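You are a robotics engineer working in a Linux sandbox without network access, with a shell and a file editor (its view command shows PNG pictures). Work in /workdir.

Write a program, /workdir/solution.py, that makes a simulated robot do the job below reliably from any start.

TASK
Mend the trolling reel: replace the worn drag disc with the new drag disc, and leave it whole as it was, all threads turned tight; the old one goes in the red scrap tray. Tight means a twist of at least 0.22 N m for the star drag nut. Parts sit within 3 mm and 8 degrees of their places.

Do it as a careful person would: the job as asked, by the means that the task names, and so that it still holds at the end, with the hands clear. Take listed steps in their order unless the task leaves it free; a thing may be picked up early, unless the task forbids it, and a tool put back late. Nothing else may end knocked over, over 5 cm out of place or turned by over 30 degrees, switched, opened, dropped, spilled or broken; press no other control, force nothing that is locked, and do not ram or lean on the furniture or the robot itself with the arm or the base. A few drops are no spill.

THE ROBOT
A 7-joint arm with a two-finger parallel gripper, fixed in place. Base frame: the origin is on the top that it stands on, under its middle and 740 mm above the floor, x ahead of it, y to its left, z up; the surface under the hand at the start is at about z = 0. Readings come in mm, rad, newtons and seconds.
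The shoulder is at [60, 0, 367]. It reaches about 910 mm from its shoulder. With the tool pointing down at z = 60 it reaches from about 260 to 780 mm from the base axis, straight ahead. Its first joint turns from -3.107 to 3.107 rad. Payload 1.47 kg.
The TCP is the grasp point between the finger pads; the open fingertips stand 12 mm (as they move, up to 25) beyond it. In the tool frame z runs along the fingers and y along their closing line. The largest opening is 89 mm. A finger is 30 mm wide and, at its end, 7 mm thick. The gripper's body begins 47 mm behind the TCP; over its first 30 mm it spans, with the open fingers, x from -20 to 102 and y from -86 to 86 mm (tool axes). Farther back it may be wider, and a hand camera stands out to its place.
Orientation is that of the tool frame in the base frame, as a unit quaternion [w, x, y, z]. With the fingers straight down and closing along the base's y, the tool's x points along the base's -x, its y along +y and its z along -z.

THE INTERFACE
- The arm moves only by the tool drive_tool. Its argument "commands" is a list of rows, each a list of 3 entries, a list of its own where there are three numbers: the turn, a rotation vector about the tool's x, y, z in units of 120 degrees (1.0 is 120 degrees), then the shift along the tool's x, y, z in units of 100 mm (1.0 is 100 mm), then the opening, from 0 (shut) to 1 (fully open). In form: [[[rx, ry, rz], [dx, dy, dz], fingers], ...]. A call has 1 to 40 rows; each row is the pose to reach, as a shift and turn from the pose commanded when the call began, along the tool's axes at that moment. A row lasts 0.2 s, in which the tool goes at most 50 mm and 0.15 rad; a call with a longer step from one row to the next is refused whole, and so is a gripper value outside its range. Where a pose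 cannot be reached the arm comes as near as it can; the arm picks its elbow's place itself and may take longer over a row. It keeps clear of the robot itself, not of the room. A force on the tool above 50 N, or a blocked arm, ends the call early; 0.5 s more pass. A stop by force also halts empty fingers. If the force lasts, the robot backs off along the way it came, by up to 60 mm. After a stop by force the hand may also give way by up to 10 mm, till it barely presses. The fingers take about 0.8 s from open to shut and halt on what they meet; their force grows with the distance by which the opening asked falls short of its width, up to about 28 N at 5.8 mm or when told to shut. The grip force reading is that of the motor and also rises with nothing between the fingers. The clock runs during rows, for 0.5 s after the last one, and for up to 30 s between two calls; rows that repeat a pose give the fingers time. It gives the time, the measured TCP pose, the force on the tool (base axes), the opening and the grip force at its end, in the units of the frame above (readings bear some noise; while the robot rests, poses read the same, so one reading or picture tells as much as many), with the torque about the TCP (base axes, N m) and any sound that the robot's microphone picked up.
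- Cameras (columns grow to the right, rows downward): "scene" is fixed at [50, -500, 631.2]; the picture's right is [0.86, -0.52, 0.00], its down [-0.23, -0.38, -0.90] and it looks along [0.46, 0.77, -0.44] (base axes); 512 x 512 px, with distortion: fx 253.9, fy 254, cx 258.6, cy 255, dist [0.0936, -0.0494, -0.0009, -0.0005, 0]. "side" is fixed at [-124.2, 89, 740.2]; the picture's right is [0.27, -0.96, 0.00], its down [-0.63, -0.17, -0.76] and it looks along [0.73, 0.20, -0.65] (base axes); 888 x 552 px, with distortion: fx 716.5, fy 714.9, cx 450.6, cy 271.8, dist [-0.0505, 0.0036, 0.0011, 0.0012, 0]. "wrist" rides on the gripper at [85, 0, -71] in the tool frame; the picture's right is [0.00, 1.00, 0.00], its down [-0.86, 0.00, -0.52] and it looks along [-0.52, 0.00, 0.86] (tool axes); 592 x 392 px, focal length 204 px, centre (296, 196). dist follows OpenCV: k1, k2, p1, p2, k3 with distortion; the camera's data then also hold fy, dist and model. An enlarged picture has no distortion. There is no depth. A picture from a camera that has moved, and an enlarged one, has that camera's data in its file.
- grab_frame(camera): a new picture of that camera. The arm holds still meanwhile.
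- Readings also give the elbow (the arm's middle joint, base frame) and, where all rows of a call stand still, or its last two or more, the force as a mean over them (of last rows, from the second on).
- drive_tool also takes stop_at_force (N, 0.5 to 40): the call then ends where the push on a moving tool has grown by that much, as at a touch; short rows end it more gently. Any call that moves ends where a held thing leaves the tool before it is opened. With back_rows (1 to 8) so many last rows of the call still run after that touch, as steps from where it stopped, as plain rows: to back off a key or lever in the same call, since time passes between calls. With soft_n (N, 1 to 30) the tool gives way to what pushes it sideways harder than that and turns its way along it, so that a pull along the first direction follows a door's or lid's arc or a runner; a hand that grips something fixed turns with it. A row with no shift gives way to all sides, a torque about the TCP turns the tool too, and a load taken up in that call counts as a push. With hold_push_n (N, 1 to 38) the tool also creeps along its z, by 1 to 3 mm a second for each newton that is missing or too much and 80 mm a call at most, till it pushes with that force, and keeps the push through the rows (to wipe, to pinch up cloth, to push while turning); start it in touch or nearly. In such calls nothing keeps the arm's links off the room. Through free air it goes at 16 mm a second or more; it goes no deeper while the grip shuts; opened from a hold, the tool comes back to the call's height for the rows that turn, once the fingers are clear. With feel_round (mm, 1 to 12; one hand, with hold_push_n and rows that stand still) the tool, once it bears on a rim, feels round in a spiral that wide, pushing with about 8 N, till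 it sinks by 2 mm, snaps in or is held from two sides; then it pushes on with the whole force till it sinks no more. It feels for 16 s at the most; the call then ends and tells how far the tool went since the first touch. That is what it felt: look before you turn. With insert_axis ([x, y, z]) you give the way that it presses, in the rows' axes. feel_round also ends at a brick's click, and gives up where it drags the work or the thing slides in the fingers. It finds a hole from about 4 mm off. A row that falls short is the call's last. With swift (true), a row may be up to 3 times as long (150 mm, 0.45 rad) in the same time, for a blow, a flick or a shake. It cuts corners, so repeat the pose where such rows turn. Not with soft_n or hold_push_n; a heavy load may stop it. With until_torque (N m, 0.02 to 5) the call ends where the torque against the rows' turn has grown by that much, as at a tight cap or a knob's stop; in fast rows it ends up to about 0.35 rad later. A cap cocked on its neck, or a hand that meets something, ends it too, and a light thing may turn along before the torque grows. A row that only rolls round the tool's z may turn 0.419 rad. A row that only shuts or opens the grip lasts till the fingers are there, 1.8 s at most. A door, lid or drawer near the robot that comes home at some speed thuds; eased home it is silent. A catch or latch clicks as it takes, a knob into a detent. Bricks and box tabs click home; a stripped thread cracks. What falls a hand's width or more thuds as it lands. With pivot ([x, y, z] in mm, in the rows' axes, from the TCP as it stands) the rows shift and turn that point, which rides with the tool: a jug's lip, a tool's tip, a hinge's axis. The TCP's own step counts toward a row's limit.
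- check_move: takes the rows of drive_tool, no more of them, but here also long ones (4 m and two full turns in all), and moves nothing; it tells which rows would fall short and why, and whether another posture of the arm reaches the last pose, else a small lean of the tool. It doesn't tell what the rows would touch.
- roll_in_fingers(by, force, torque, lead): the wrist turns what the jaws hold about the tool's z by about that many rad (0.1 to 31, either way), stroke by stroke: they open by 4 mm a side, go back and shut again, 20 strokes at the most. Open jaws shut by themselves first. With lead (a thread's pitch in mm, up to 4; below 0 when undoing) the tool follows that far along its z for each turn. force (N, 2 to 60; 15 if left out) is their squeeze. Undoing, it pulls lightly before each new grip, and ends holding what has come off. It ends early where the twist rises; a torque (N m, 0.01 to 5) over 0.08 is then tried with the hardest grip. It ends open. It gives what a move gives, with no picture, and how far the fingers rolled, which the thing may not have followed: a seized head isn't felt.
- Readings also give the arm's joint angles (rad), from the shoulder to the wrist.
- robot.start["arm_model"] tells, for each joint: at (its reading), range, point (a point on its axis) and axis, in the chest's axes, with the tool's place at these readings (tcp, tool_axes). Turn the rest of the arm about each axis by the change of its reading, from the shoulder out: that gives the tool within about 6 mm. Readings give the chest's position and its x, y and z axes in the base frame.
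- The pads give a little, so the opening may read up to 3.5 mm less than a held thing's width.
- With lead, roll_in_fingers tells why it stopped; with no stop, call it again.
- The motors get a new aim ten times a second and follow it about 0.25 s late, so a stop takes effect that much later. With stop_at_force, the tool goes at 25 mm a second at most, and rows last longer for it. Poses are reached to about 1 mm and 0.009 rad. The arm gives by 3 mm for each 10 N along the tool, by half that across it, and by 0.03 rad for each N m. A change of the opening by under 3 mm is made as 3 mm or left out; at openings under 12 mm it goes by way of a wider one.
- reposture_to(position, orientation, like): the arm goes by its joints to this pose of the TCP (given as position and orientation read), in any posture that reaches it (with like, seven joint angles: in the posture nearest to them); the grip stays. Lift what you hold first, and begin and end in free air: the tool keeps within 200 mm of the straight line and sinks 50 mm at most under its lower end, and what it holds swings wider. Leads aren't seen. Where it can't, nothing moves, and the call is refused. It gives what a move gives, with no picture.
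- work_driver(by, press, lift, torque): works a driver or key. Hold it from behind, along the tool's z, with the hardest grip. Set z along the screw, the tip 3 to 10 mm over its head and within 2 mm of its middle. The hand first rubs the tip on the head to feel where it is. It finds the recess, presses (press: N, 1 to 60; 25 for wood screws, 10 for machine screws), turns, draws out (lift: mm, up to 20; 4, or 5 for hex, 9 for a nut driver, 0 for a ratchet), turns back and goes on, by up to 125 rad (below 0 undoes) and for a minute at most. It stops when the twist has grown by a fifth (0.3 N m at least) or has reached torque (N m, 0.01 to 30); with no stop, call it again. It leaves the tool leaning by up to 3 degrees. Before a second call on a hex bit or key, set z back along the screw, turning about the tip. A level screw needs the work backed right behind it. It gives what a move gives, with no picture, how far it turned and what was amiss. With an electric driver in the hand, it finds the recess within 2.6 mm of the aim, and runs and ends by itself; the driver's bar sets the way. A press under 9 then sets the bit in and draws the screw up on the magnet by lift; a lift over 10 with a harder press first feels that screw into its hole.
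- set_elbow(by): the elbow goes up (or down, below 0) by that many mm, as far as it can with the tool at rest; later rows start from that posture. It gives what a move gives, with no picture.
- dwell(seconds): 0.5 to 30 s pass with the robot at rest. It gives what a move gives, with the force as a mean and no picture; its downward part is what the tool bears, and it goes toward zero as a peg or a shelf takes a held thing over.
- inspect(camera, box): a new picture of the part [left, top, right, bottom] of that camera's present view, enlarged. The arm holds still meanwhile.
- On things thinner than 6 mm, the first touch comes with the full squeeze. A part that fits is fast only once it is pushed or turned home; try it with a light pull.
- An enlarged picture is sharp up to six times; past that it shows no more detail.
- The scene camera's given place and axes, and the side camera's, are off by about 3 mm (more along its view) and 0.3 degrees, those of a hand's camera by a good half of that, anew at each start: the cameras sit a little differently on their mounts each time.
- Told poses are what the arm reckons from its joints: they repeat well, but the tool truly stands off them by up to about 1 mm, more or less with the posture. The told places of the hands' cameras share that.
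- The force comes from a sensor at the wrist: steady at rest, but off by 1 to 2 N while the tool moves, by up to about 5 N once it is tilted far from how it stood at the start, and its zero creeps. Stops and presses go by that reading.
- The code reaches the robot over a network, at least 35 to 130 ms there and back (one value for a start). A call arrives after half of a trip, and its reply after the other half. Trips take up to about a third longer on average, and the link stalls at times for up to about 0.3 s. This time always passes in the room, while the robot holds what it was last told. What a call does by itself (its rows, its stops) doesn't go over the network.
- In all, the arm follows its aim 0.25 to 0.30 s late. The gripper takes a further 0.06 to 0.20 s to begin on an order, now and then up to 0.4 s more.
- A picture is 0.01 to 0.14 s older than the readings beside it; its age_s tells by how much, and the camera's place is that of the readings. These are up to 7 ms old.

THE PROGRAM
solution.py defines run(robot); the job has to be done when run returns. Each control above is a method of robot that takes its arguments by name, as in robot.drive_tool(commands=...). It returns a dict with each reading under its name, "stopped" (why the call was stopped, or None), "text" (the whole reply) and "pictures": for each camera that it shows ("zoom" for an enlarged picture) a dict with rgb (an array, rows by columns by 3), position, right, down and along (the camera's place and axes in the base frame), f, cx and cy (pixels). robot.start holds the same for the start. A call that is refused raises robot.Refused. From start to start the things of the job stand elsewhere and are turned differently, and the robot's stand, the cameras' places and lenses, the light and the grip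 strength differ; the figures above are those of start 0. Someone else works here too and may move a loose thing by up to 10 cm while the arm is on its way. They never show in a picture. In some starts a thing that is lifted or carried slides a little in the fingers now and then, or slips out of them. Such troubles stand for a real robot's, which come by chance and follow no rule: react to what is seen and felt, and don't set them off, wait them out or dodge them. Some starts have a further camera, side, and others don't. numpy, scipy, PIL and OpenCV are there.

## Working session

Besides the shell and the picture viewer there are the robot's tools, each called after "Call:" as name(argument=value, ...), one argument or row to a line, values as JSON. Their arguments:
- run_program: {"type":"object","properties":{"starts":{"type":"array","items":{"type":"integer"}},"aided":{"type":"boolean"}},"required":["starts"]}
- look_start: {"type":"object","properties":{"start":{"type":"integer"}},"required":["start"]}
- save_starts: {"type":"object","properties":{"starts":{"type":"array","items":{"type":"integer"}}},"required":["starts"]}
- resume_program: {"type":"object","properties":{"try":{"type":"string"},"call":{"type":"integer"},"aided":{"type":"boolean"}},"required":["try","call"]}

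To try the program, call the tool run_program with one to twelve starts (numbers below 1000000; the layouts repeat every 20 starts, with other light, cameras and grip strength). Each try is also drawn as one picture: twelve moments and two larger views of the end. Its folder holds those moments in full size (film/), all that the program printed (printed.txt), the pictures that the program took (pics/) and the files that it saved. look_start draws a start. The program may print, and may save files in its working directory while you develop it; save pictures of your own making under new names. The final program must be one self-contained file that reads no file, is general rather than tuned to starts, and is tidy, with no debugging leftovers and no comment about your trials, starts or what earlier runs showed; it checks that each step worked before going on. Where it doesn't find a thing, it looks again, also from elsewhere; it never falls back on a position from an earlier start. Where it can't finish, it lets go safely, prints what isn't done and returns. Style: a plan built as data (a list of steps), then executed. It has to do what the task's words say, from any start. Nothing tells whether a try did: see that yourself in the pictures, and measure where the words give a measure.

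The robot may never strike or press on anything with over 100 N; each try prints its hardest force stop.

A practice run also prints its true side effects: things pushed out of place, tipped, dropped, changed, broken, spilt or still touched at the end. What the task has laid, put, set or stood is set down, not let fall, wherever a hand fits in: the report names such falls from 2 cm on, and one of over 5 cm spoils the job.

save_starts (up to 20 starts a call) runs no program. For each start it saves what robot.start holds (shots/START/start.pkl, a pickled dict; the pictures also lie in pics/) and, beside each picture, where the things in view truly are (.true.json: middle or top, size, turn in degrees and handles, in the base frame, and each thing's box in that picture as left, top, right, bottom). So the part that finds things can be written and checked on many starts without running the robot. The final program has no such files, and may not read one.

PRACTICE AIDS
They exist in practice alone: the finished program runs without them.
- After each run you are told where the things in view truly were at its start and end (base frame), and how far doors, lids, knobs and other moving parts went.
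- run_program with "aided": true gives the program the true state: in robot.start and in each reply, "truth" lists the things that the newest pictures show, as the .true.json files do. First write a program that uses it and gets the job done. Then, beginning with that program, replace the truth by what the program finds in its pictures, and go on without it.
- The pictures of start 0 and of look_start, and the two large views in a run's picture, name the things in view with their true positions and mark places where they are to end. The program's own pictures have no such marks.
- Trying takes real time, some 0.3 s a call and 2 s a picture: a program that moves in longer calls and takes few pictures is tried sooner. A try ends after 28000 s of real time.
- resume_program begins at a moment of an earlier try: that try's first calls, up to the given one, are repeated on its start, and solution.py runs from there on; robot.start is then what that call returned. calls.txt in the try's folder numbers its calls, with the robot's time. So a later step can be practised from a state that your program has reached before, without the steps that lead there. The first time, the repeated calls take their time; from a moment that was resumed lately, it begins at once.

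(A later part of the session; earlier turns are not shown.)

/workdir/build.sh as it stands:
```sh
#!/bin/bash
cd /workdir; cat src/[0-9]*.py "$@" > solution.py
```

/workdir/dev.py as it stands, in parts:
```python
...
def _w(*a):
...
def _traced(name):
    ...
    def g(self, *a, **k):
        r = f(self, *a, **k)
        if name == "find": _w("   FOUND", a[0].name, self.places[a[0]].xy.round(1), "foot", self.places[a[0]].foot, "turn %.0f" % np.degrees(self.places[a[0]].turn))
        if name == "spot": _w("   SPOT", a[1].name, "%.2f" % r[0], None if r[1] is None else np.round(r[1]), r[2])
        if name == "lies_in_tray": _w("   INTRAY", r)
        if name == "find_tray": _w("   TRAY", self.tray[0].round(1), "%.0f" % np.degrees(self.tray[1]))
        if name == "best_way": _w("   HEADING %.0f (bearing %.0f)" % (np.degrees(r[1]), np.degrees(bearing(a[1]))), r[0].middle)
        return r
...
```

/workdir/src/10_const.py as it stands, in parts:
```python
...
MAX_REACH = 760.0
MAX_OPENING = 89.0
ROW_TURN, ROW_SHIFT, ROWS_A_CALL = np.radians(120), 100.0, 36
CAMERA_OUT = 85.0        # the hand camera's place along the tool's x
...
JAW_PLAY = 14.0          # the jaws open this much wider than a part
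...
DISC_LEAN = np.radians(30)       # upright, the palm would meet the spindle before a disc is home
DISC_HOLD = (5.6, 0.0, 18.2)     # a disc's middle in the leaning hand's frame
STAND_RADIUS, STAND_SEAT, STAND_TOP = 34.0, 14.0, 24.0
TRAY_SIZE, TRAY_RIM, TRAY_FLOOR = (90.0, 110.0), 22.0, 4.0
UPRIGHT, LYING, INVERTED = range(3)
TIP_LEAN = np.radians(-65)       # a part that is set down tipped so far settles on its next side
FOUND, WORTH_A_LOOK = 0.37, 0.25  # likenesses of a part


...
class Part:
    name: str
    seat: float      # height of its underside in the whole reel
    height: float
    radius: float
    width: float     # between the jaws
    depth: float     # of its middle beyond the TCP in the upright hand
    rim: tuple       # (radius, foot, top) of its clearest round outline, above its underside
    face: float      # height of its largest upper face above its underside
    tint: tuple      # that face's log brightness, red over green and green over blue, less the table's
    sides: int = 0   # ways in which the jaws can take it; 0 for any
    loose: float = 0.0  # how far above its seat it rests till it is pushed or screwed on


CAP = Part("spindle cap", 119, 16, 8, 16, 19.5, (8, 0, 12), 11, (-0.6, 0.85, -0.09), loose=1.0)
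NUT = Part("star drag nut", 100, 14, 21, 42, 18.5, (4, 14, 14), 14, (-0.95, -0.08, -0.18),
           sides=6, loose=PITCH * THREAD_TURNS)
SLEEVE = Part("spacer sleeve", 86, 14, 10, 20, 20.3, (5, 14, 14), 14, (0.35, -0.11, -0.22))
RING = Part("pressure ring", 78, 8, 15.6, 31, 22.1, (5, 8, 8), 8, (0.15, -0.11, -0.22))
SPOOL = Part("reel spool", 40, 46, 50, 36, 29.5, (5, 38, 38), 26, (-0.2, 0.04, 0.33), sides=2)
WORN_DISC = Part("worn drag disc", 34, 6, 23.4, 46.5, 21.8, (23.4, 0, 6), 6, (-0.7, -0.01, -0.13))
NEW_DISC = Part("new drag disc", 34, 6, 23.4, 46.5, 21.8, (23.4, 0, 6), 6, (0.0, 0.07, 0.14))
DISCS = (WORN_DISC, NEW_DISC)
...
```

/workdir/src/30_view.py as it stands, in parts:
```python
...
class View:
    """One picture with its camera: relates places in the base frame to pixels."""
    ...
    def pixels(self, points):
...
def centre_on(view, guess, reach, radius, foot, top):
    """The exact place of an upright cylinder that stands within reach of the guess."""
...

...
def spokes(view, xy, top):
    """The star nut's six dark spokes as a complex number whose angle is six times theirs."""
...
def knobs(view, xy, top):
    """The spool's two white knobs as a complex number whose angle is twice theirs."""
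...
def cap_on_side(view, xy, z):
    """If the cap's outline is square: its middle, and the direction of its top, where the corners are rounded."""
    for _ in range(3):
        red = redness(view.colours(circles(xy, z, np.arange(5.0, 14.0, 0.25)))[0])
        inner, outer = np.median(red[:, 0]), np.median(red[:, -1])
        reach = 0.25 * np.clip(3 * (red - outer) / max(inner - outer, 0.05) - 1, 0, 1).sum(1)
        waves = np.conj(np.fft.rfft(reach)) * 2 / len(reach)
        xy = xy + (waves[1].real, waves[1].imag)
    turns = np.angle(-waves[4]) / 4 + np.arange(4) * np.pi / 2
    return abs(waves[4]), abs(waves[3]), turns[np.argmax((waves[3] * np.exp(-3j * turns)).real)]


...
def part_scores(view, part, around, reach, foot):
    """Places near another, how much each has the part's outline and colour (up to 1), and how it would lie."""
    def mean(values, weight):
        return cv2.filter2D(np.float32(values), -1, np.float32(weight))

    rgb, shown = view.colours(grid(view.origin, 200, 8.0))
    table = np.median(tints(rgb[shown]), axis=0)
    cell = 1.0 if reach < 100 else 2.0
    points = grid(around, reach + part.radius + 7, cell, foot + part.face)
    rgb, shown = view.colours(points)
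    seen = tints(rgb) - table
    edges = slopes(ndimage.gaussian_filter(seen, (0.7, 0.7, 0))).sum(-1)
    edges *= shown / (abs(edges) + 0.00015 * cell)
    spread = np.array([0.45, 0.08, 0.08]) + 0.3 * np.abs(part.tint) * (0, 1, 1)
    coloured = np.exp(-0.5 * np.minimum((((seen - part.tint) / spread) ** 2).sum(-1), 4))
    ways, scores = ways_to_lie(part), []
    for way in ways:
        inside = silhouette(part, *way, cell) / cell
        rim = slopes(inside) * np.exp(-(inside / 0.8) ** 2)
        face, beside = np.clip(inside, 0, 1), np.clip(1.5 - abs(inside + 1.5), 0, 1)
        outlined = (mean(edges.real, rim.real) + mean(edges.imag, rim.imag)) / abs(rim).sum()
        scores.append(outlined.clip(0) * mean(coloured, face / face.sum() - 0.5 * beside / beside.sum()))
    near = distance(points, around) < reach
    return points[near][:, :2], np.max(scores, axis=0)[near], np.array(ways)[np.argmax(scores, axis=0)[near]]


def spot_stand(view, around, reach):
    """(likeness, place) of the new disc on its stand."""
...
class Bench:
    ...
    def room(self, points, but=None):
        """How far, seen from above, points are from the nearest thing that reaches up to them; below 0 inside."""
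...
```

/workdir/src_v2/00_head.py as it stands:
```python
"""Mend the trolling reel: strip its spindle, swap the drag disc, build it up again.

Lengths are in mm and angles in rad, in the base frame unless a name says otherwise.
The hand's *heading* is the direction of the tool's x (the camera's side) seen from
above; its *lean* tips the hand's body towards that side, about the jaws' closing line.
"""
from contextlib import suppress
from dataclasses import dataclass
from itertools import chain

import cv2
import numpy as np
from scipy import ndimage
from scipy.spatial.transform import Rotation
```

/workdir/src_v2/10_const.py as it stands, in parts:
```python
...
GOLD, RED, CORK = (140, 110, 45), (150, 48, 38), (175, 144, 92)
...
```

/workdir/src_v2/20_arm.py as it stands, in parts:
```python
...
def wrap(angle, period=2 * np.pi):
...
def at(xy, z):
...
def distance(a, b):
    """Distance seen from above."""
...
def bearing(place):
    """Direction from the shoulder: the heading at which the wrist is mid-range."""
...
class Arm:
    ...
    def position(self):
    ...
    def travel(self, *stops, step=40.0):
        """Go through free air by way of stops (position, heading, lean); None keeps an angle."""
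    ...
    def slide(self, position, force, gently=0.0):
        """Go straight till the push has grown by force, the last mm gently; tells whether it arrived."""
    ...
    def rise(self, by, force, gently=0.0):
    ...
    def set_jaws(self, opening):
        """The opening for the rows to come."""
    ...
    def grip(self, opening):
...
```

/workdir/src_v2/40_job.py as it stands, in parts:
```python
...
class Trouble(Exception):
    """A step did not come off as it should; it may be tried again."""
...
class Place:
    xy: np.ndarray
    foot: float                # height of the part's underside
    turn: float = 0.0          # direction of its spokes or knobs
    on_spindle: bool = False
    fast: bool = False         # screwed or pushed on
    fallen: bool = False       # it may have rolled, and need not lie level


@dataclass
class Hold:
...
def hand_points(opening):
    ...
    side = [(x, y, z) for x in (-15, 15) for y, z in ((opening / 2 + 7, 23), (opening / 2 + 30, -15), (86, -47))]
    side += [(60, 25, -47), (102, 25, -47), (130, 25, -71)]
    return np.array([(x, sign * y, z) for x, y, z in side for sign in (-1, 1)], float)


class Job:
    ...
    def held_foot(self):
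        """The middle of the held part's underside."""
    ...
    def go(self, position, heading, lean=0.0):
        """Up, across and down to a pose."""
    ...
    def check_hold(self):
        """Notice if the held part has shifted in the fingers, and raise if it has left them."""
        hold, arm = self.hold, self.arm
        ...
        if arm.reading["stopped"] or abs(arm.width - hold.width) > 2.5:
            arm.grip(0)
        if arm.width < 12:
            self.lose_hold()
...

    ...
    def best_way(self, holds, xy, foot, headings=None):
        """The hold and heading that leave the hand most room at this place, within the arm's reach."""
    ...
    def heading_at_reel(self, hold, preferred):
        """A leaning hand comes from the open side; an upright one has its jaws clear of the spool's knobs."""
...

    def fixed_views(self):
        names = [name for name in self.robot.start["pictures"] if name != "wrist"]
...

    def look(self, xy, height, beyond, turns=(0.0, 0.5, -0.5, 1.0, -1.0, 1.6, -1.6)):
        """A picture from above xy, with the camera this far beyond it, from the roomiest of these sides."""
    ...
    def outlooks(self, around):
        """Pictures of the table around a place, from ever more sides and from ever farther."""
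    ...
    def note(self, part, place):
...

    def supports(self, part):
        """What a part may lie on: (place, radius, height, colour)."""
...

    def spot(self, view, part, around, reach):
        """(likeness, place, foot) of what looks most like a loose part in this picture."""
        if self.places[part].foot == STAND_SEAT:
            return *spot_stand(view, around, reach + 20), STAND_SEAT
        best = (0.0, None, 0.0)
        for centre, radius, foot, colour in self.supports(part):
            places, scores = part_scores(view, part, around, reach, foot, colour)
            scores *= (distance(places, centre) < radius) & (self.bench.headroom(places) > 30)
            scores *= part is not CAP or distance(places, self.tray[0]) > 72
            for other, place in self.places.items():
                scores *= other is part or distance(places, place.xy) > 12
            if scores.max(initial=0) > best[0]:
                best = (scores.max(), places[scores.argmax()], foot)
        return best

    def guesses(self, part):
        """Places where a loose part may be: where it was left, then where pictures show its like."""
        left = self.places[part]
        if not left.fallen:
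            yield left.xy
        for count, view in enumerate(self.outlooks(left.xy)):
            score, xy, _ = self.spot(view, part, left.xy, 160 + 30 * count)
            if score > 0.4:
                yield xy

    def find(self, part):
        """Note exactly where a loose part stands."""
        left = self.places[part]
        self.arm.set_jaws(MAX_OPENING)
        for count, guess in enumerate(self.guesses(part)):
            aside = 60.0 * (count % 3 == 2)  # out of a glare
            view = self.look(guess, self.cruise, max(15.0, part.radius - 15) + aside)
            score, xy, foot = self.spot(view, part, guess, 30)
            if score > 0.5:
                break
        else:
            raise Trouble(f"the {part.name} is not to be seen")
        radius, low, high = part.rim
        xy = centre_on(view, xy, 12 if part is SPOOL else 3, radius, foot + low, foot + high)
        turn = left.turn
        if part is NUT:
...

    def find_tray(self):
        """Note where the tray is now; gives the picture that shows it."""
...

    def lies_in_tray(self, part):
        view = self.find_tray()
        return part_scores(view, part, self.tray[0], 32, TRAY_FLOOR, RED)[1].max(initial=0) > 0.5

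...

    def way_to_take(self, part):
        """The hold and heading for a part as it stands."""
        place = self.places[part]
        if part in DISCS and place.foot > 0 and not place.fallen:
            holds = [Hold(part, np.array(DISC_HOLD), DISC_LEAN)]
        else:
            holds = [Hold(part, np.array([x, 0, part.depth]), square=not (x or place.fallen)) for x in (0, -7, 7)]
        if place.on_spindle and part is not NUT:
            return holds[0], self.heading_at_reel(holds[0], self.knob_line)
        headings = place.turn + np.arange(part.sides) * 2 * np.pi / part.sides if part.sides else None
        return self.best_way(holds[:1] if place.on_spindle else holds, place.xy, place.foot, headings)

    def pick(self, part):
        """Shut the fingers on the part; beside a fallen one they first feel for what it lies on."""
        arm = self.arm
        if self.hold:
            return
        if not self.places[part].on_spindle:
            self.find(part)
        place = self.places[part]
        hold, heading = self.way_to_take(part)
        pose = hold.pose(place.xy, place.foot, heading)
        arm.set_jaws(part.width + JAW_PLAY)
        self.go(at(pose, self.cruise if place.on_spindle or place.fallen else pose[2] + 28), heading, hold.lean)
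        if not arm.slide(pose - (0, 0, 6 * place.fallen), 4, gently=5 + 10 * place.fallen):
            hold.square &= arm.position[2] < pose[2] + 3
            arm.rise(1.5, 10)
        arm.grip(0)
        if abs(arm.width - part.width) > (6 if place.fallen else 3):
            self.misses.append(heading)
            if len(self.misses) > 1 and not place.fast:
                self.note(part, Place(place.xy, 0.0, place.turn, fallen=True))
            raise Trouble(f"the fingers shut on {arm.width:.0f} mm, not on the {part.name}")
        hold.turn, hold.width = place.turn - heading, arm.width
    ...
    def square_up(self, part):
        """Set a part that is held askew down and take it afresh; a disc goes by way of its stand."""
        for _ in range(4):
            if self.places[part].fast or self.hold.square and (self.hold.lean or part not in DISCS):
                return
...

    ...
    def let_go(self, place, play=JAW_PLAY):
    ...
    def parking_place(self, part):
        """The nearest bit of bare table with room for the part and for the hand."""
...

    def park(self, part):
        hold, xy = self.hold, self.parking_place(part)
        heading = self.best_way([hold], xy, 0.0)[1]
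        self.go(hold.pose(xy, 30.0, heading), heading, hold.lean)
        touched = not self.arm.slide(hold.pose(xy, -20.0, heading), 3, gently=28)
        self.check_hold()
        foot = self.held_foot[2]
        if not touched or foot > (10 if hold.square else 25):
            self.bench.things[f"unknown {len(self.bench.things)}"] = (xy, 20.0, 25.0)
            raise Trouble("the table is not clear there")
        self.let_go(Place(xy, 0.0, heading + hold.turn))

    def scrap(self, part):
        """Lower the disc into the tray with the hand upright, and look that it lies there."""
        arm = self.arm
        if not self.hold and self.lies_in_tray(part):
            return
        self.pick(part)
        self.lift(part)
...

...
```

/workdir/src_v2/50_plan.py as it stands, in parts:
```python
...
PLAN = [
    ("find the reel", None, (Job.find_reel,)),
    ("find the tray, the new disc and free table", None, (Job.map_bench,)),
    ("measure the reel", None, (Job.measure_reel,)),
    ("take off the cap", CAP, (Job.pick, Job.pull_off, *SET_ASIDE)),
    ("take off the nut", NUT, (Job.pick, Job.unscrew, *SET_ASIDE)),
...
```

View /workdir/v/m.png

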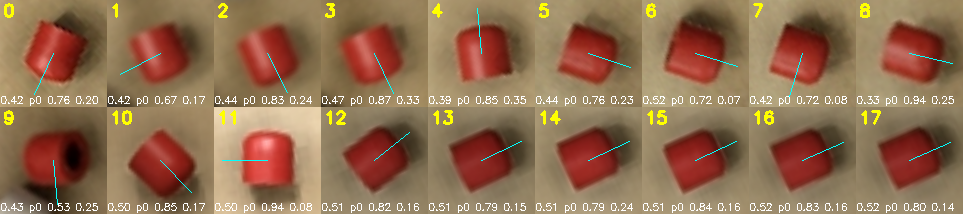

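```bash
cd /workdir && python - <<'E'
def sub(s,a,b,n=1):
    assert s.count(a)>=1,a
    return s.replace(a,b)
p='src/30_view.py'; s=open(p).read()
s=sub(s,'''    return abs(waves[4]), abs(waves[3]), turns[np.argmax((waves[3] * np.exp(-3j * turns)).real)]
''','''    return (xy, turns[np.argmax((waves[3] * np.exp(-3j * turns)).real)]) if abs(waves[4]) > 0.4 else None
''')
s=sub(s,'''how much each has the part's outline and colour (up to 1), and how it would lie."""''','''how much each has the part's outline and colour (1 is enough), and how it would lie."""''')
s=sub(s,'''    return points[near][:, :2], np.max(scores, axis=0)[near], np.array(ways)[np.argmax(scores, axis=0)[near]]''',
'''    scores = np.array(scores)[:, near] / part.likeness
    return points[near][:, :2], scores.max(0), np.array(ways)[scores.argmax(0)]''')
open(p,'w').write(s)

p='src/10_const.py'; s=open(p).read()
s=sub(s,"FOUND, WORTH_A_LOOK = 0.37, 0.25  # likenesses of a part\n","")
s=sub(s,"    sides: int = 0 ","    likeness: float  # of outline and tint, from which on a thing is taken for this part\n    sides: int = 0 ")
s=sub(s,"(-0.6, 0.85, -0.09), ","(-0.6, 0.85, -0.09), 0.25, ")
s=sub(s,"(-0.95, -0.08, -0.18),","(-0.95, -0.08, -0.18), 0.17,")
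s=sub(s,"(0.35, -0.11, -0.22))","(0.35, -0.11, -0.22), 0.4)")
s=sub(s,"(0.15, -0.11, -0.22))","(0.15, -0.11, -0.22), 0.4)")
s=sub(s,"(-0.2, 0.04, 0.33), ","(-0.2, 0.04, 0.33), 0.13, ")
s=sub(s,"(-0.7, -0.01, -0.13))","(-0.7, -0.01, -0.13), 0.22)")
s=sub(s,"(0.0, 0.07, 0.14))","(0.0, 0.07, 0.14), 0.25)")
s=sub(s,"STAND_RADIUS, STAND_SEAT","BASE_RADIUS, BASE_TOP = 110.0, 18.0  # the reel's base with its brackets\nSTAND_RADIUS, STAND_SEAT")
open(p,'w').write(s)

p='src/40_job.py'; s=open(p).read()
s=sub(s,"# direction of its spokes or knobs","# direction of its spokes or knobs, or of its top if it lies on its side")
s=sub(s,"and need not lie level\n","and need not lie level\n    posture: int = UPRIGHT\n")
s=sub(s,"side += [(60, 25, -47), (102, 25, -47), (130, 25, -71)]","side += [(60, 25, -47), (102, 25, -47), (130, 25, -71), (-38, 38, -90), (-47, 47, -170), (-47, 47, -280)]")
a=s.index("    def supports("); b=s.index("    def find_tray(")
s=s[:a]+'''    def spot(self, view, part, around, reach):
        """(likeness, Place) of what looks most like a loose part in this picture; a likeness of 1 is enough."""
        left, best = self.places[part], (0.0, None)
        if left.foot == STAND_SEAT:
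            score, xy = spot_stand(view, around, reach + 20)
            return 2 * score, Place(xy, STAND_SEAT)
        levels = [(0.0, np.inf)] + [(BASE_TOP, BASE_RADIUS)] * left.fallen
        levels += [(SPOOL.seat + SPOOL.face, SPOOL.radius)] * (left.fallen and self.places[SPOOL].on_spindle)
        for foot, radius in levels:
            places, scores, ways = part_scores(view, part, around, reach, foot)
            out = distance(places, self.spindle)
            scores *= (out < radius) & (self.bench.room(np.insert(places, 2, foot + 24, axis=1), part.name) > 5)
            scores *= (ways[:, 0] != LYING) | (out > BASE_RADIUS)  # the brackets look like a sleeve on its side
            if scores.max() > best[0]:
                posture, turn = ways[scores.argmax()]
                best = scores.max(), Place(places[scores.argmax()], foot, turn, fallen=left.fallen, posture=posture)
        return best

    def guesses(self, part):
        """Places where a loose part may be: where it was left, then where pictures show its like."""
        left = self.places[part]
        if not left.fallen:
            yield left.xy
        for count, view in enumerate(self.outlooks(left.xy)):
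            score, place = self.spot(view, part, left.xy, 160 + 30 * count)
            if score > 0.8:
                yield place.xy

    def find(self, part):
        """Note exactly where and how a loose part stands."""
        self.arm.set_jaws(MAX_OPENING)
        for count, guess in enumerate(self.guesses(part)):
            aside = 60.0 * (count % 3 == 2)  # out of a glare
            view = self.look(guess, self.cruise, max(15.0, part.radius - 15) + aside)
            score, place = self.spot(view, part, guess, 30)
            if score > 1:
                break
        else:
            raise Trouble(f"the {part.name} is not to be seen")
        if part is CAP:
            face = at(place.xy, place.foot + part.face)
            on_side = cap_on_side(self.close_up(view, face), place.xy, face[2])
            if on_side:
                (place.xy, place.turn), place.posture = on_side, LYING
        if place.posture != LYING:
            radius, foot, top = part.rim
            place.xy = centre_on(view, place.xy, 12 if part is SPOOL else 3, radius, place.foot + foot, place.foot + top)
        if part is NUT:
            place.turn = np.angle(spokes(view, place.xy, place.foot + part.height)) / 6
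        if part is SPOOL:
            place.turn = np.angle(knobs(view, place.xy, place.foot + part.height)) / 2
            place.turn += np.pi * (abs(wrap(place.turn - self.places[part].turn)) > np.pi / 2)
        place.fallen |= place.posture != UPRIGHT
        self.note(part, place)

'''+s[b:]
s=sub(s,'''    def fixed_views(self):''','''    def close_up(self, view, point):
        """An enlarged picture around a point in the hand camera's present view."""
        u, v = np.clip(view.pixels(point), 40, np.array(view.rgb.shape[1::-1]) - 40).astype(int).tolist()
        picture = self.robot.inspect(camera="wrist", box=[u - 40, v - 40, u + 40, v + 40])["pictures"]["zoom"]
        return View(picture, shift=self.arm.axes @ self.camera_shift)

    def fixed_views(self):''')
s=sub(s,"part_scores(view, part, self.tray[0], 32, TRAY_FLOOR, RED)[1].max(initial=0) > 0.5","part_scores(view, part, self.tray[0], 32, TRAY_FLOOR)[1].max() > 1")
a=s.index("    def way_to_take("); b=s.index("        arm.grip(0)\n        if abs(arm.width - part.width)")
s=s[:a]+'''    def way_to_take(self, part):
        """The hold and heading for a part as it stands; one that is to be tipped goes in the pads' corner."""
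        place = self.places[part]
        if part in DISCS and place.foot > 0 and not place.fallen:
            holds = [Hold(part, np.array(DISC_HOLD), DISC_LEAN)]
        else:
            holds = [Hold(part, np.array([x, 0, part.depth]), square=not (x or place.fallen))
                     for x in ((0, -7, 7) if place.posture == UPRIGHT else (-10,))]
        if place.on_spindle and part is not NUT:
            return holds[0], self.heading_at_reel(holds[0], self.knob_line)
        headings = place.turn + np.arange(part.sides) * 2 * np.pi / part.sides if part.sides else None
        if place.posture == LYING:
            towards_top = part is CAP and abs(wrap(place.turn - bearing(place.xy))) < MAX_ROLL
            headings = [place.turn] if towards_top else [place.turn, place.turn + np.pi]
        return self.best_way(holds[:1] if place.on_spindle else holds, place.xy, place.foot, headings)

    def pick(self, part):
        """Shut the fingers on the part; beside a fallen one they first feel for what it lies on."""
        arm = self.arm
        if self.hold:
            return
        if not self.places[part].on_spindle:
            self.find(part)
        place = self.places[part]
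        hold, heading = self.way_to_take(part)
        pose = hold.pose(place.xy, place.foot, heading)
        deeper = (min(place.foot, BASE_TOP) + 6) * place.fallen
        arm.set_jaws(part.width + JAW_PLAY)
        self.go(at(pose, self.cruise if place.on_spindle or place.fallen else pose[2] + 28), heading, hold.lean)
        if not arm.slide(pose - (0, 0, deeper), 4, gently=deeper + 5 + 15 * place.fallen):
            hold.square &= arm.position[2] < pose[2] + 3
            arm.rise(1.5, 10)
'''+s[b:]
s=s.replace("< 2.2","< MAX_ROLL")
s=sub(s,"        for _ in range(4):\n            if self.places[part].fast or self.hold.square","        for _ in range(7):\n            if self.places[part].fast or self.hold.square")
a=s.index("    def park("); b=s.index("    def scrap(")
s=s[:a]+'''    def park(self, part):
        """Set the held part down on free table; one that is not upright is tipped onto its next side."""
        hold, xy, tipped = self.hold, self.parking_place(part), self.places[part].posture != UPRIGHT
        lean = hold.lean
        way, heading = self.best_way([replace(hold, lean=TIP_LEAN) if tipped else hold], xy, 0.0)
        if tipped:
            self.go(at(xy, self.cruise), heading, lean)
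        self.go(way.pose(xy, 30.0, heading), heading, way.lean)
        touched = not self.arm.slide(way.pose(xy, -20.0, heading), 3, gently=28)
        self.check_hold()
        if not touched or self.held_foot[2] > (10 if hold.square else 25):
            self.bench.things[f"unknown {len(self.bench.things)}"] = (xy, 20.0, 25.0)
            raise Trouble("the table is not clear there")
        self.let_go(Place(xy, 0.0, heading + hold.turn))
        if tipped:
            self.go(self.arm.aim, heading)

'''+s[b:]
s=s.replace("        lean = hold.lean\n        way, heading","        way, heading").replace("self.go(at(xy, self.cruise), heading, lean)","self.go(at(xy, self.cruise), heading)")
open(p,'w').write(s)
p='src/00_head.py'; s=open(p).read(); s=sub(s,"import dataclass","import dataclass, replace"); open(p,'w').write(s)
p='src/10_const.py'; s=open(p).read(); s=sub(s,"MAX_OPENING = 89.0\n","MAX_ROLL = 2.2           # of the heading, to either side of the bearing\nMAX_OPENING = 89.0\n"); open(p,'w').write(s)
p='dev.py'; s=open(p).read()
s=sub(s,'''None if r[1] is None else np.round(r[1]), r[2])''','''r[1] and r[1].xy is not None and (np.round(r[1].xy), r[1].foot, r[1].posture))''')
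s=sub(s,'''"turn %.0f" % np.degrees(self.places[a[0]].turn))''','''"turn %.0f" % np.degrees(self.places[a[0]].turn), "posture", self.places[a[0]].posture)''')
open(p,'w').write(s)
E
sed -i 's/print(\[(a\[1\].*//' det3.py; python det3.py
```

```text
spindle cap     close n36 [1.3  1.69 2.05 2.45] false [0.46 0.39 0.17] [(1.3, '032_57', 90), (1.56, '032_56', 90)] ('023_start20_c159', array([666., 315.]))
spindle cap     wide  n48 [0.44 0.96 1.62 2.38] false [0.57 0.43 0.25] [(0.44, '023_start23_c244', 180), (0.51, '023_start23_c220', 180)] ('032_54', array([ 391., -487.]))
star drag nut   close n24 [0.95 2.46 3.17 3.43] false [0.43 0.38 0.09] [(0.95, '032_53', 180), (1.56, '032_53', 180)] ('024_start51_c135', array([668., 304.]))
star drag nut   wide  n38 [0.48 1.05 1.9  2.96] false [0.48 0.44 0.29] [(0.48, '023_start23_c278', 0), (0.75, '023_start21_c198', 0)] ('032_58', array([573., 254.]))
spacer sleeve   close n24 [1.28 1.85 2.05 2.14] false [0.85 0.66 0.13] [(1.28, '032_60', 90), (1.75, '024_start51_c161', 0)] ('024_start43_c162', array([  44., -417.]))
spacer sleeve   wide  n40 [1.18 1.63 1.9  2.11] false [1.13 1.03 0.61] [(1.18, '032_60', 90), (1.34, '032_60', 90)] ('032_58', array([604., 161.]))
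pressure ring   close n19 [0.03 1.44 1.96 2.09] false [0.74 0.67 0.19] [(0.03, '032_53', 0), (0.03, '032_53', 0)] ('024_start48_c173', array([490.,  18.]))
pressure ring   wide  n28 [0.02 0.07 1.6  2.05] false [0.85 0.81 0.51] [(0.02, '032_53', 0), (0.03, '032_53', 0)] ('032_54', array([ 341., -234.]))
reel spool      close n20 [1.16 1.44 3.2  3.62] false [0.5  0.42 0.2 ] [(1.16, '032_60', 0), (1.34, '032_53', 7)] ('023_start21_c269', array([459., 340.]))
reel spool      wide  n27 [0.13 0.39 0.93 3.2 ] false [0.66 0.55 0.4 ] [(0.13, '032_57', 0), (0.33, '023_start23_c232', 0)] ('032_56', array([451., 331.]))
worn drag disc  close n22 [0.74 2.44 3.04 3.58] false [0.79 0.4  0.1 ] [(0.74, '032_58', 20), (1.22, '032_57', 5)] ('024_start41_c188', array([362., 101.]))
worn drag disc  wide  n35 [0.7  1.19 2.31 3.23] false [1.08 0.77 0.26] [(0.7, '032_54', 11), (0.78, '032_54', 11)] ('032_58', array([212.,  70.]))
new drag disc   close n18 [1.97 2.07 2.2  2.51] false [0.44 0.38 0.24] [(1.97, '032_57', 171), (2.06, '023_start21_c277', 180)] ('032_57', array([427., 347.]))
new drag disc   wide  n38 [1.86 2.11 2.41 2.69] false [0.57 0.45 0.32] [(1.86, '032_53', 18), (1.95, '032_53', 18)] ('023_start23_c244', array([ 513., -555.]))
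spindle cap Counter({(0, 0): 18, (90, 0): 17, (128, 0): 1})
spacer sleeve Counter({(0, 0): 19, (180, 0): 4, (90, 1): 1})
```

```bash
cd /workdir && python - <<'E'
def sub(s,a,b,n=1):
    assert s.count(a)>=1,a
    return s.replace(a,b)
p='src/40_job.py'; s=open(p).read()
s=sub(s,'''like a sleeve on its side
''','''like a sleeve on its side
            for other, place in self.places.items():
                scores *= other is part or distance(places, place.xy) > 12
''')
s=sub(s,'''        if not left.fallen:
            yield left.xy
''','''        yield left.xy
''')
open(p,'w').write(s)
E
cat > tumble.py <<'E'

_park = Job.park
_tumbled = set()
def _park2(self, part):
    if part in (CAP, SLEEVE) and part not in _tumbled:
        _tumbled.add(part); arm = self.arm
        xy = self.parking_place(part)
        rng = np.random.default_rng(int(abs(self.spindle[0] * 1e4)) + self.robot.n)
        way, heading = self.best_way([replace(self.hold, lean=-1.15)], xy, 0.0)
        self.go(at(xy, self.cruise), heading)
        self.go(at(xy, rng.uniform(45, 75)), heading, -1.15)
        arm.grip(part.width + 12); _w("   DROP", part.name, xy.round())
        arm.travel((at(xy, self.cruise), None, None)); arm.travel((at(xy, self.cruise), None, 0.0)); arm.grip(0)
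        self.check_hold()
    _park(self, part)
Job.park = _park2
for _i, _s in enumerate(PLAN): PLAN[_i] = (_s[0], _s[1], tuple(_park2 if a is _park else a for a in _s[2]))
PLAN[:] = [s for s in PLAN if s[1] in (None, CAP, NUT, SLEEVE)]
E
./build.sh dev.py tumble.py; python -c "import solution"
```

```text
(no output)
```

Call:
run_program(
  starts=[61,63,64,66,70,74],
  aided=true,
)

```text
start 61: the program ran to its end; ended at 746 s after 364 calls; force stops 0; side effects: none; picture: runs/033_start61/film.png
truly, at the start (base frame, mm): new drag disc middle [536.0, 239.0, 17.0], turned 3.0 degrees; reel spool middle [330.0, 285.0, 63.0], turned 0.0 degrees; pressure ring middle [330.0, 285.0, 82.0], turned 0.0 degrees; spacer sleeve middle [330.0, 285.0, 93.0], turned 0.0 degrees; star drag nut middle [330.0, 285.0, 107.0], turned 0.0 degrees; spindle cap middle [330.0, 285.0, 127.0], turned 0.0 degrees; red scrap tray inside top [667.0, 361.0, 4.0], turned -3.0 degrees; leaflet middle [352.0, 507.0, 133.0], turned 1.0 degrees
truly, at the end (base frame, mm): new drag disc middle [536.0, 239.0, 17.0], turned 3.0 degrees; reel spool middle [330.0, 285.0, 63.0], turned 0.0 degrees; pressure ring middle [330.0, 285.0, 82.0], turned 0.0 degrees; spacer sleeve middle [330.0, 285.0, 93.0], turned -158.0 degrees; star drag nut middle [330.0, 285.0, 107.0], turned 21.0 degrees; spindle cap middle [330.0, 285.0, 127.0], turned -156.0 degrees; red scrap tray inside top [667.0, 361.0, 4.0], turned -3.0 degrees; leaflet middle [352.0, 507.0, 133.0], turned 1.0 degrees; peg stand middle [536.0, 239.0, 12.0], turned 3.0 degrees
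take off the cap: the spindle cap slipped out of the fingers
take off the cap: the spindle cap slipped out of the fingers
take off the sleeve: the spacer sleeve slipped out of the fingers
take off the sleeve: the spacer sleeve slipped out of the fingers
The reel is mended.

start 63: the program ran to its end; ended at 505 s after 265 calls; force stops 0; side effects: none; picture: runs/033_start63/film.png
truly, at the start (base frame, mm): new drag disc middle [230.0, -495.0, 17.0], turned -106.0 degrees; reel spool middle [285.0, -330.0, 63.0], turned -90.0 degrees; pressure ring middle [285.0, -330.0, 82.0], turned -90.0 degrees; spacer sleeve middle [285.0, -330.0, 93.0], turned -90.0 degrees; star drag nut middle [285.0, -330.0, 107.0], turned -90.0 degrees; spindle cap middle [285.0, -330.0, 127.0], turned -90.0 degrees; red scrap tray inside top [267.0, -670.0, 4.0], turned -69.0 degrees; leaflet middle [543.0, -305.0, 133.0], turned -93.0 degrees
truly, at the end (base frame, mm): new drag disc middle [230.0, -495.0, 17.0], turned -106.0 degrees; reel spool middle [285.0, -330.0, 63.0], turned -90.0 degrees; pressure ring middle [285.0, -330.0, 82.0], turned -90.0 degrees; spacer sleeve middle [285.0, -330.0, 93.0], turned 22.0 degrees; star drag nut middle [285.0, -330.0, 107.0], turned -54.0 degrees; spindle cap middle [285.0, -330.0, 127.0], turned 137.0 degrees; red scrap tray inside top [267.0, -670.0, 4.0], turned -69.0 degrees; leaflet middle [543.0, -305.0, 133.0], turned -93.0 degrees; peg stand middle [230.0, -495.0, 12.0], turned -106.0 degrees; red scrap tray middle [267.0, -670.0, 11.0], turned -69.0 degrees
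take off the cap: the spindle cap slipped out of the fingers
take off the sleeve: the spacer sleeve slipped out of the fingers
The reel is mended.

start 64: the program crashed; ended at 430 s after 211 calls; force stops 0; side effects: none; picture: runs/033_start64/film.png
truly, at the start (base frame, mm): new drag disc middle [511.0, 120.0, 17.0], turned -12.0 degrees; reel spool middle [330.0, 185.0, 63.0], turned 0.0 degrees; pressure ring middle [330.0, 185.0, 82.0], turned 0.0 degrees; spacer sleeve middle [330.0, 185.0, 93.0], turned 0.0 degrees; star drag nut middle [330.0, 185.0, 107.0], turned 0.0 degrees; spindle cap middle [330.0, 185.0, 127.0], turned 0.0 degrees; red scrap tray inside top [663.0, 278.0, 4.0], turned 15.0 degrees; peg stand middle [511.0, 120.0, 12.0], turned -12.0 degrees
truly, at the end (base frame, mm): new drag disc middle [511.0, 120.0, 17.0], turned -12.0 degrees; reel spool middle [330.0, 185.0, 63.0], turned 0.0 degrees; pressure ring middle [330.0, 185.0, 82.0], turned 0.0 degrees; spacer sleeve middle [331.0, 185.0, 93.0], turned -51.0 degrees; star drag nut middle [358.0, 59.0, 7.0], turned 63.0 degrees; spindle cap middle [426.0, 40.0, 8.0], turned -113.0 degrees; red scrap tray inside top [663.0, 278.0, 4.0], turned 15.0 degrees; peg stand middle [511.0, 120.0, 12.0], turned -12.0 degrees
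take off the cap: the spindle cap slipped out of the fingers
take off the cap: the spindle cap slipped out of the fingers
take off the sleeve: the spacer sleeve slipped out of the fingers
take off the sleeve: the spacer sleeve slipped out of the fingers
screw the nut tight: the fingers shut on 0 mm, not on the star drag nut
Traceback (most recent call last):
  File "solution.py", line 1337, in run
    _run(_Spy(robot))
    ~~~~^^^^^^^^^^^^^
  File "solution.py", line 1235, in run
    if not carry_out(job, *step):
           ~~~~~~~~~^^^^^^^^^^^^
  File "solution.py", line 1324, in carry_out
    ok = _carry(job, title, part, actions)
  File "solution.py", line 1224, in carry_out
    action(job, part) if part else action(job)
    ~~~~~~^^^^^^^^^^^
  File "solution.py", line 928, in pick
    self.find(part)
    ~~~~~~~~~^^^^^^
  File "solution.py", line 1276, in g
    r = f(self, *a, **k)
  File "solution.py", line 870, in find
    score, place = self.spot(view, part, guess, 30)
                   ~~~~~~~~~^^^^^^^^^^^^^^^^^^^^^^^
  File "solution.py", line 1276, in g
    r = f(self, *a, **k)
  File "solution.py", line 841, in spot
    levels = [(0.0, np.inf)] + [(BASE_TOP, BASE_RADIUS)] * left.fallen
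                               ~~~~~~~~~~~~~~~~~~~~~~~~~~^~~~~~~~~~~~~
TypeError: can't multiply sequence by non-int of type 'numpy.bool'

start 66: the program ran to its end; ended at 542 s after 281 calls; force stops 0; side effects: none; picture: runs/033_start66/film.png
truly, at the start (base frame, mm): new drag disc middle [184.0, 627.0, 17.0], turned 58.0 degrees; reel spool middle [102.0, 506.0, 63.0], turned 45.0 degrees; pressure ring middle [102.0, 506.0, 82.0], turned 45.0 degrees; spacer sleeve middle [102.0, 506.0, 93.0], turned 45.0 degrees; star drag nut middle [102.0, 506.0, 107.0], turned 45.0 degrees; spindle cap middle [102.0, 506.0, 127.0], turned 45.0 degrees; red scrap tray inside top [344.0, 558.0, 4.0], turned 38.0 degrees; red scrap tray middle [344.0, 558.0, 11.0], turned 38.0 degrees
truly, at the end (base frame, mm): new drag disc middle [184.0, 627.0, 17.0], turned 58.0 degrees; reel spool middle [102.0, 506.0, 63.0], turned 45.0 degrees; pressure ring middle [102.0, 506.0, 82.0], turned 45.0 degrees; spacer sleeve middle [102.0, 505.0, 93.0], turned 37.0 degrees; star drag nut middle [102.0, 506.0, 107.0], turned 75.0 degrees; spindle cap middle [102.0, 506.0, 127.0], turned 180.0 degrees; red scrap tray inside top [344.0, 558.0, 4.0], turned 38.0 degrees; leaflet middle [-112.0, 633.0, 133.0], turned 56.0 degrees; peg stand middle [184.0, 627.0, 12.0], turned 58.0 degrees; red scrap tray middle [344.0, 558.0, 11.0], turned 38.0 degrees
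take off the cap: the spindle cap slipped out of the fingers
take off the sleeve: the spacer sleeve slipped out of the fingers
The reel is mended.

start 70: the program ran to its end; ended at 545 s after 288 calls; force stops 0; side effects: none; picture: runs/033_start70/film.png
truly, at the start (base frame, mm): new drag disc middle [312.0, 344.0, 17.0], turned -107.0 degrees; reel spool middle [285.0, 570.0, 63.0], turned -90.0 degrees; pressure ring middle [285.0, 570.0, 82.0], turned -90.0 degrees; spacer sleeve middle [285.0, 570.0, 93.0], turned -90.0 degrees; star drag nut middle [285.0, 570.0, 107.0], turned -90.0 degrees; spindle cap middle [285.0, 570.0, 127.0], turned -90.0 degrees; red scrap tray inside top [403.0, 227.0, 4.0], turned -94.0 degrees; red scrap tray middle [403.0, 227.0, 11.0], turned -94.0 degrees; peg stand middle [312.0, 344.0, 12.0], turned -107.0 degrees; bulk line spool middle [540.0, 10.0, 27.0], turned -90.0 degrees
truly, at the end (base frame, mm): new drag disc middle [312.0, 344.0, 17.0], turned -107.0 degrees; reel spool middle [285.0, 570.0, 63.0], turned -90.0 degrees; pressure ring middle [285.0, 570.0, 82.0], turned -90.0 degrees; spacer sleeve middle [285.0, 570.0, 93.0], turned 7.0 degrees; star drag nut middle [285.0, 570.0, 107.0], turned 3.0 degrees; spindle cap middle [285.0, 570.0, 127.0], turned 149.0 degrees; red scrap tray inside top [403.0, 227.0, 4.0], turned -94.0 degrees; leaflet middle [574.0, 540.0, 133.0], turned -89.0 degrees; peg stand middle [312.0, 344.0, 12.0], turned -107.0 degrees
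take off the cap: the spindle cap slipped out of the fingers
take off the sleeve: the spacer sleeve slipped out of the fingers
The reel is mended.

start 74: the program crashed; ended at 1231 s after 597 calls; force stops 0; side effects: none; picture: runs/033_start74/film.png
truly, at the start (base frame, mm): new drag disc middle [551.0, -446.0, 17.0], turned -33.0 degrees; reel spool middle [435.0, -315.0, 63.0], turned -45.0 degrees; pressure ring middle [435.0, -315.0, 82.0], turned -45.0 degrees; spacer sleeve middle [435.0, -315.0, 93.0], turned -45.0 degrees; star drag nut middle [435.0, -315.0, 107.0], turned -45.0 degrees; spindle cap middle [435.0, -315.0, 127.0], turned -45.0 degrees; red scrap tray inside top [435.0, -517.0, 4.0], turned -78.0 degrees; leaflet middle [517.0, -77.0, 133.0], turned -39.0 degrees
truly, at the end (base frame, mm): new drag disc middle [551.0, -446.0, 17.0], turned -33.0 degrees; reel spool middle [435.0, -315.0, 63.0], turned -45.0 degrees; pressure ring middle [435.0, -315.0, 82.0], turned -45.0 degrees; spacer sleeve middle [435.0, -314.0, 93.0], turned -142.0 degrees; star drag nut middle [435.0, -315.0, 107.0], turned -5.0 degrees; spindle cap middle [271.0, -406.0, 8.0], turned 83.0 degrees; red scrap tray inside top [288.0, -342.0, 13.0], turned 77.0 degrees; red scrap tray middle [286.0, -341.0, 20.0], turned 77.0 degrees; peg stand middle [551.0, -446.0, 12.0], turned -33.0 degrees; leaflet middle [517.0, -77.0, 133.0], turned -39.0 degrees
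take off the cap: the spindle cap slipped out of the fingers
take off the sleeve: the spacer sleeve slipped out of the fingers
push on the cap: the spindle cap does not sit squarely in the fingers
push on the cap: the spindle cap slipped out of the fingers
push on the cap: the fingers shut on 0 mm, not on the spindle cap
push on the cap: the fingers shut on 0 mm, not on the spindle cap
push on the cap: the fingers shut on 0 mm, not on the spindle cap
push on the cap: the fingers shut on 0 mm, not on the spindle cap
Traceback (most recent call last):
  File "solution.py", line 1337, in run
    _run(_Spy(robot))
    ~~~~^^^^^^^^^^^^^
  File "solution.py", line 1235, in run
    if not carry_out(job, *step):
           ~~~~~~~~~^^^^^^^^^^^^
  File "solution.py", line 1324, in carry_out
    ok = _carry(job, title, part, actions)
  File "solution.py", line 1224, in carry_out
    action(job, part) if part else action(job)
    ~~~~~~^^^^^^^^^^^
  File "solution.py", line 928, in pick
    self.find(part)
    ~~~~~~~~~^^^^^^
  File "solution.py", line 1276, in g
    r = f(self, *a, **k)
  File "solution.py", line 870, in find
    score, place = self.spot(view, part, guess, 30)
                   ~~~~~~~~~^^^^^^^^^^^^^^^^^^^^^^^
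  File "solution.py", line 1276, in g
    r = f(self, *a, **k)
  File "solution.py", line 841, in spot
    levels = [(0.0, np.inf)] + [(BASE_TOP, BASE_RADIUS)] * left.fallen
                               ~~~~~~~~~~~~~~~~~~~~~~~~~~^~~~~~~~~~~~~
TypeError: can't multiply sequence by non-int of type 'numpy.bool'
```

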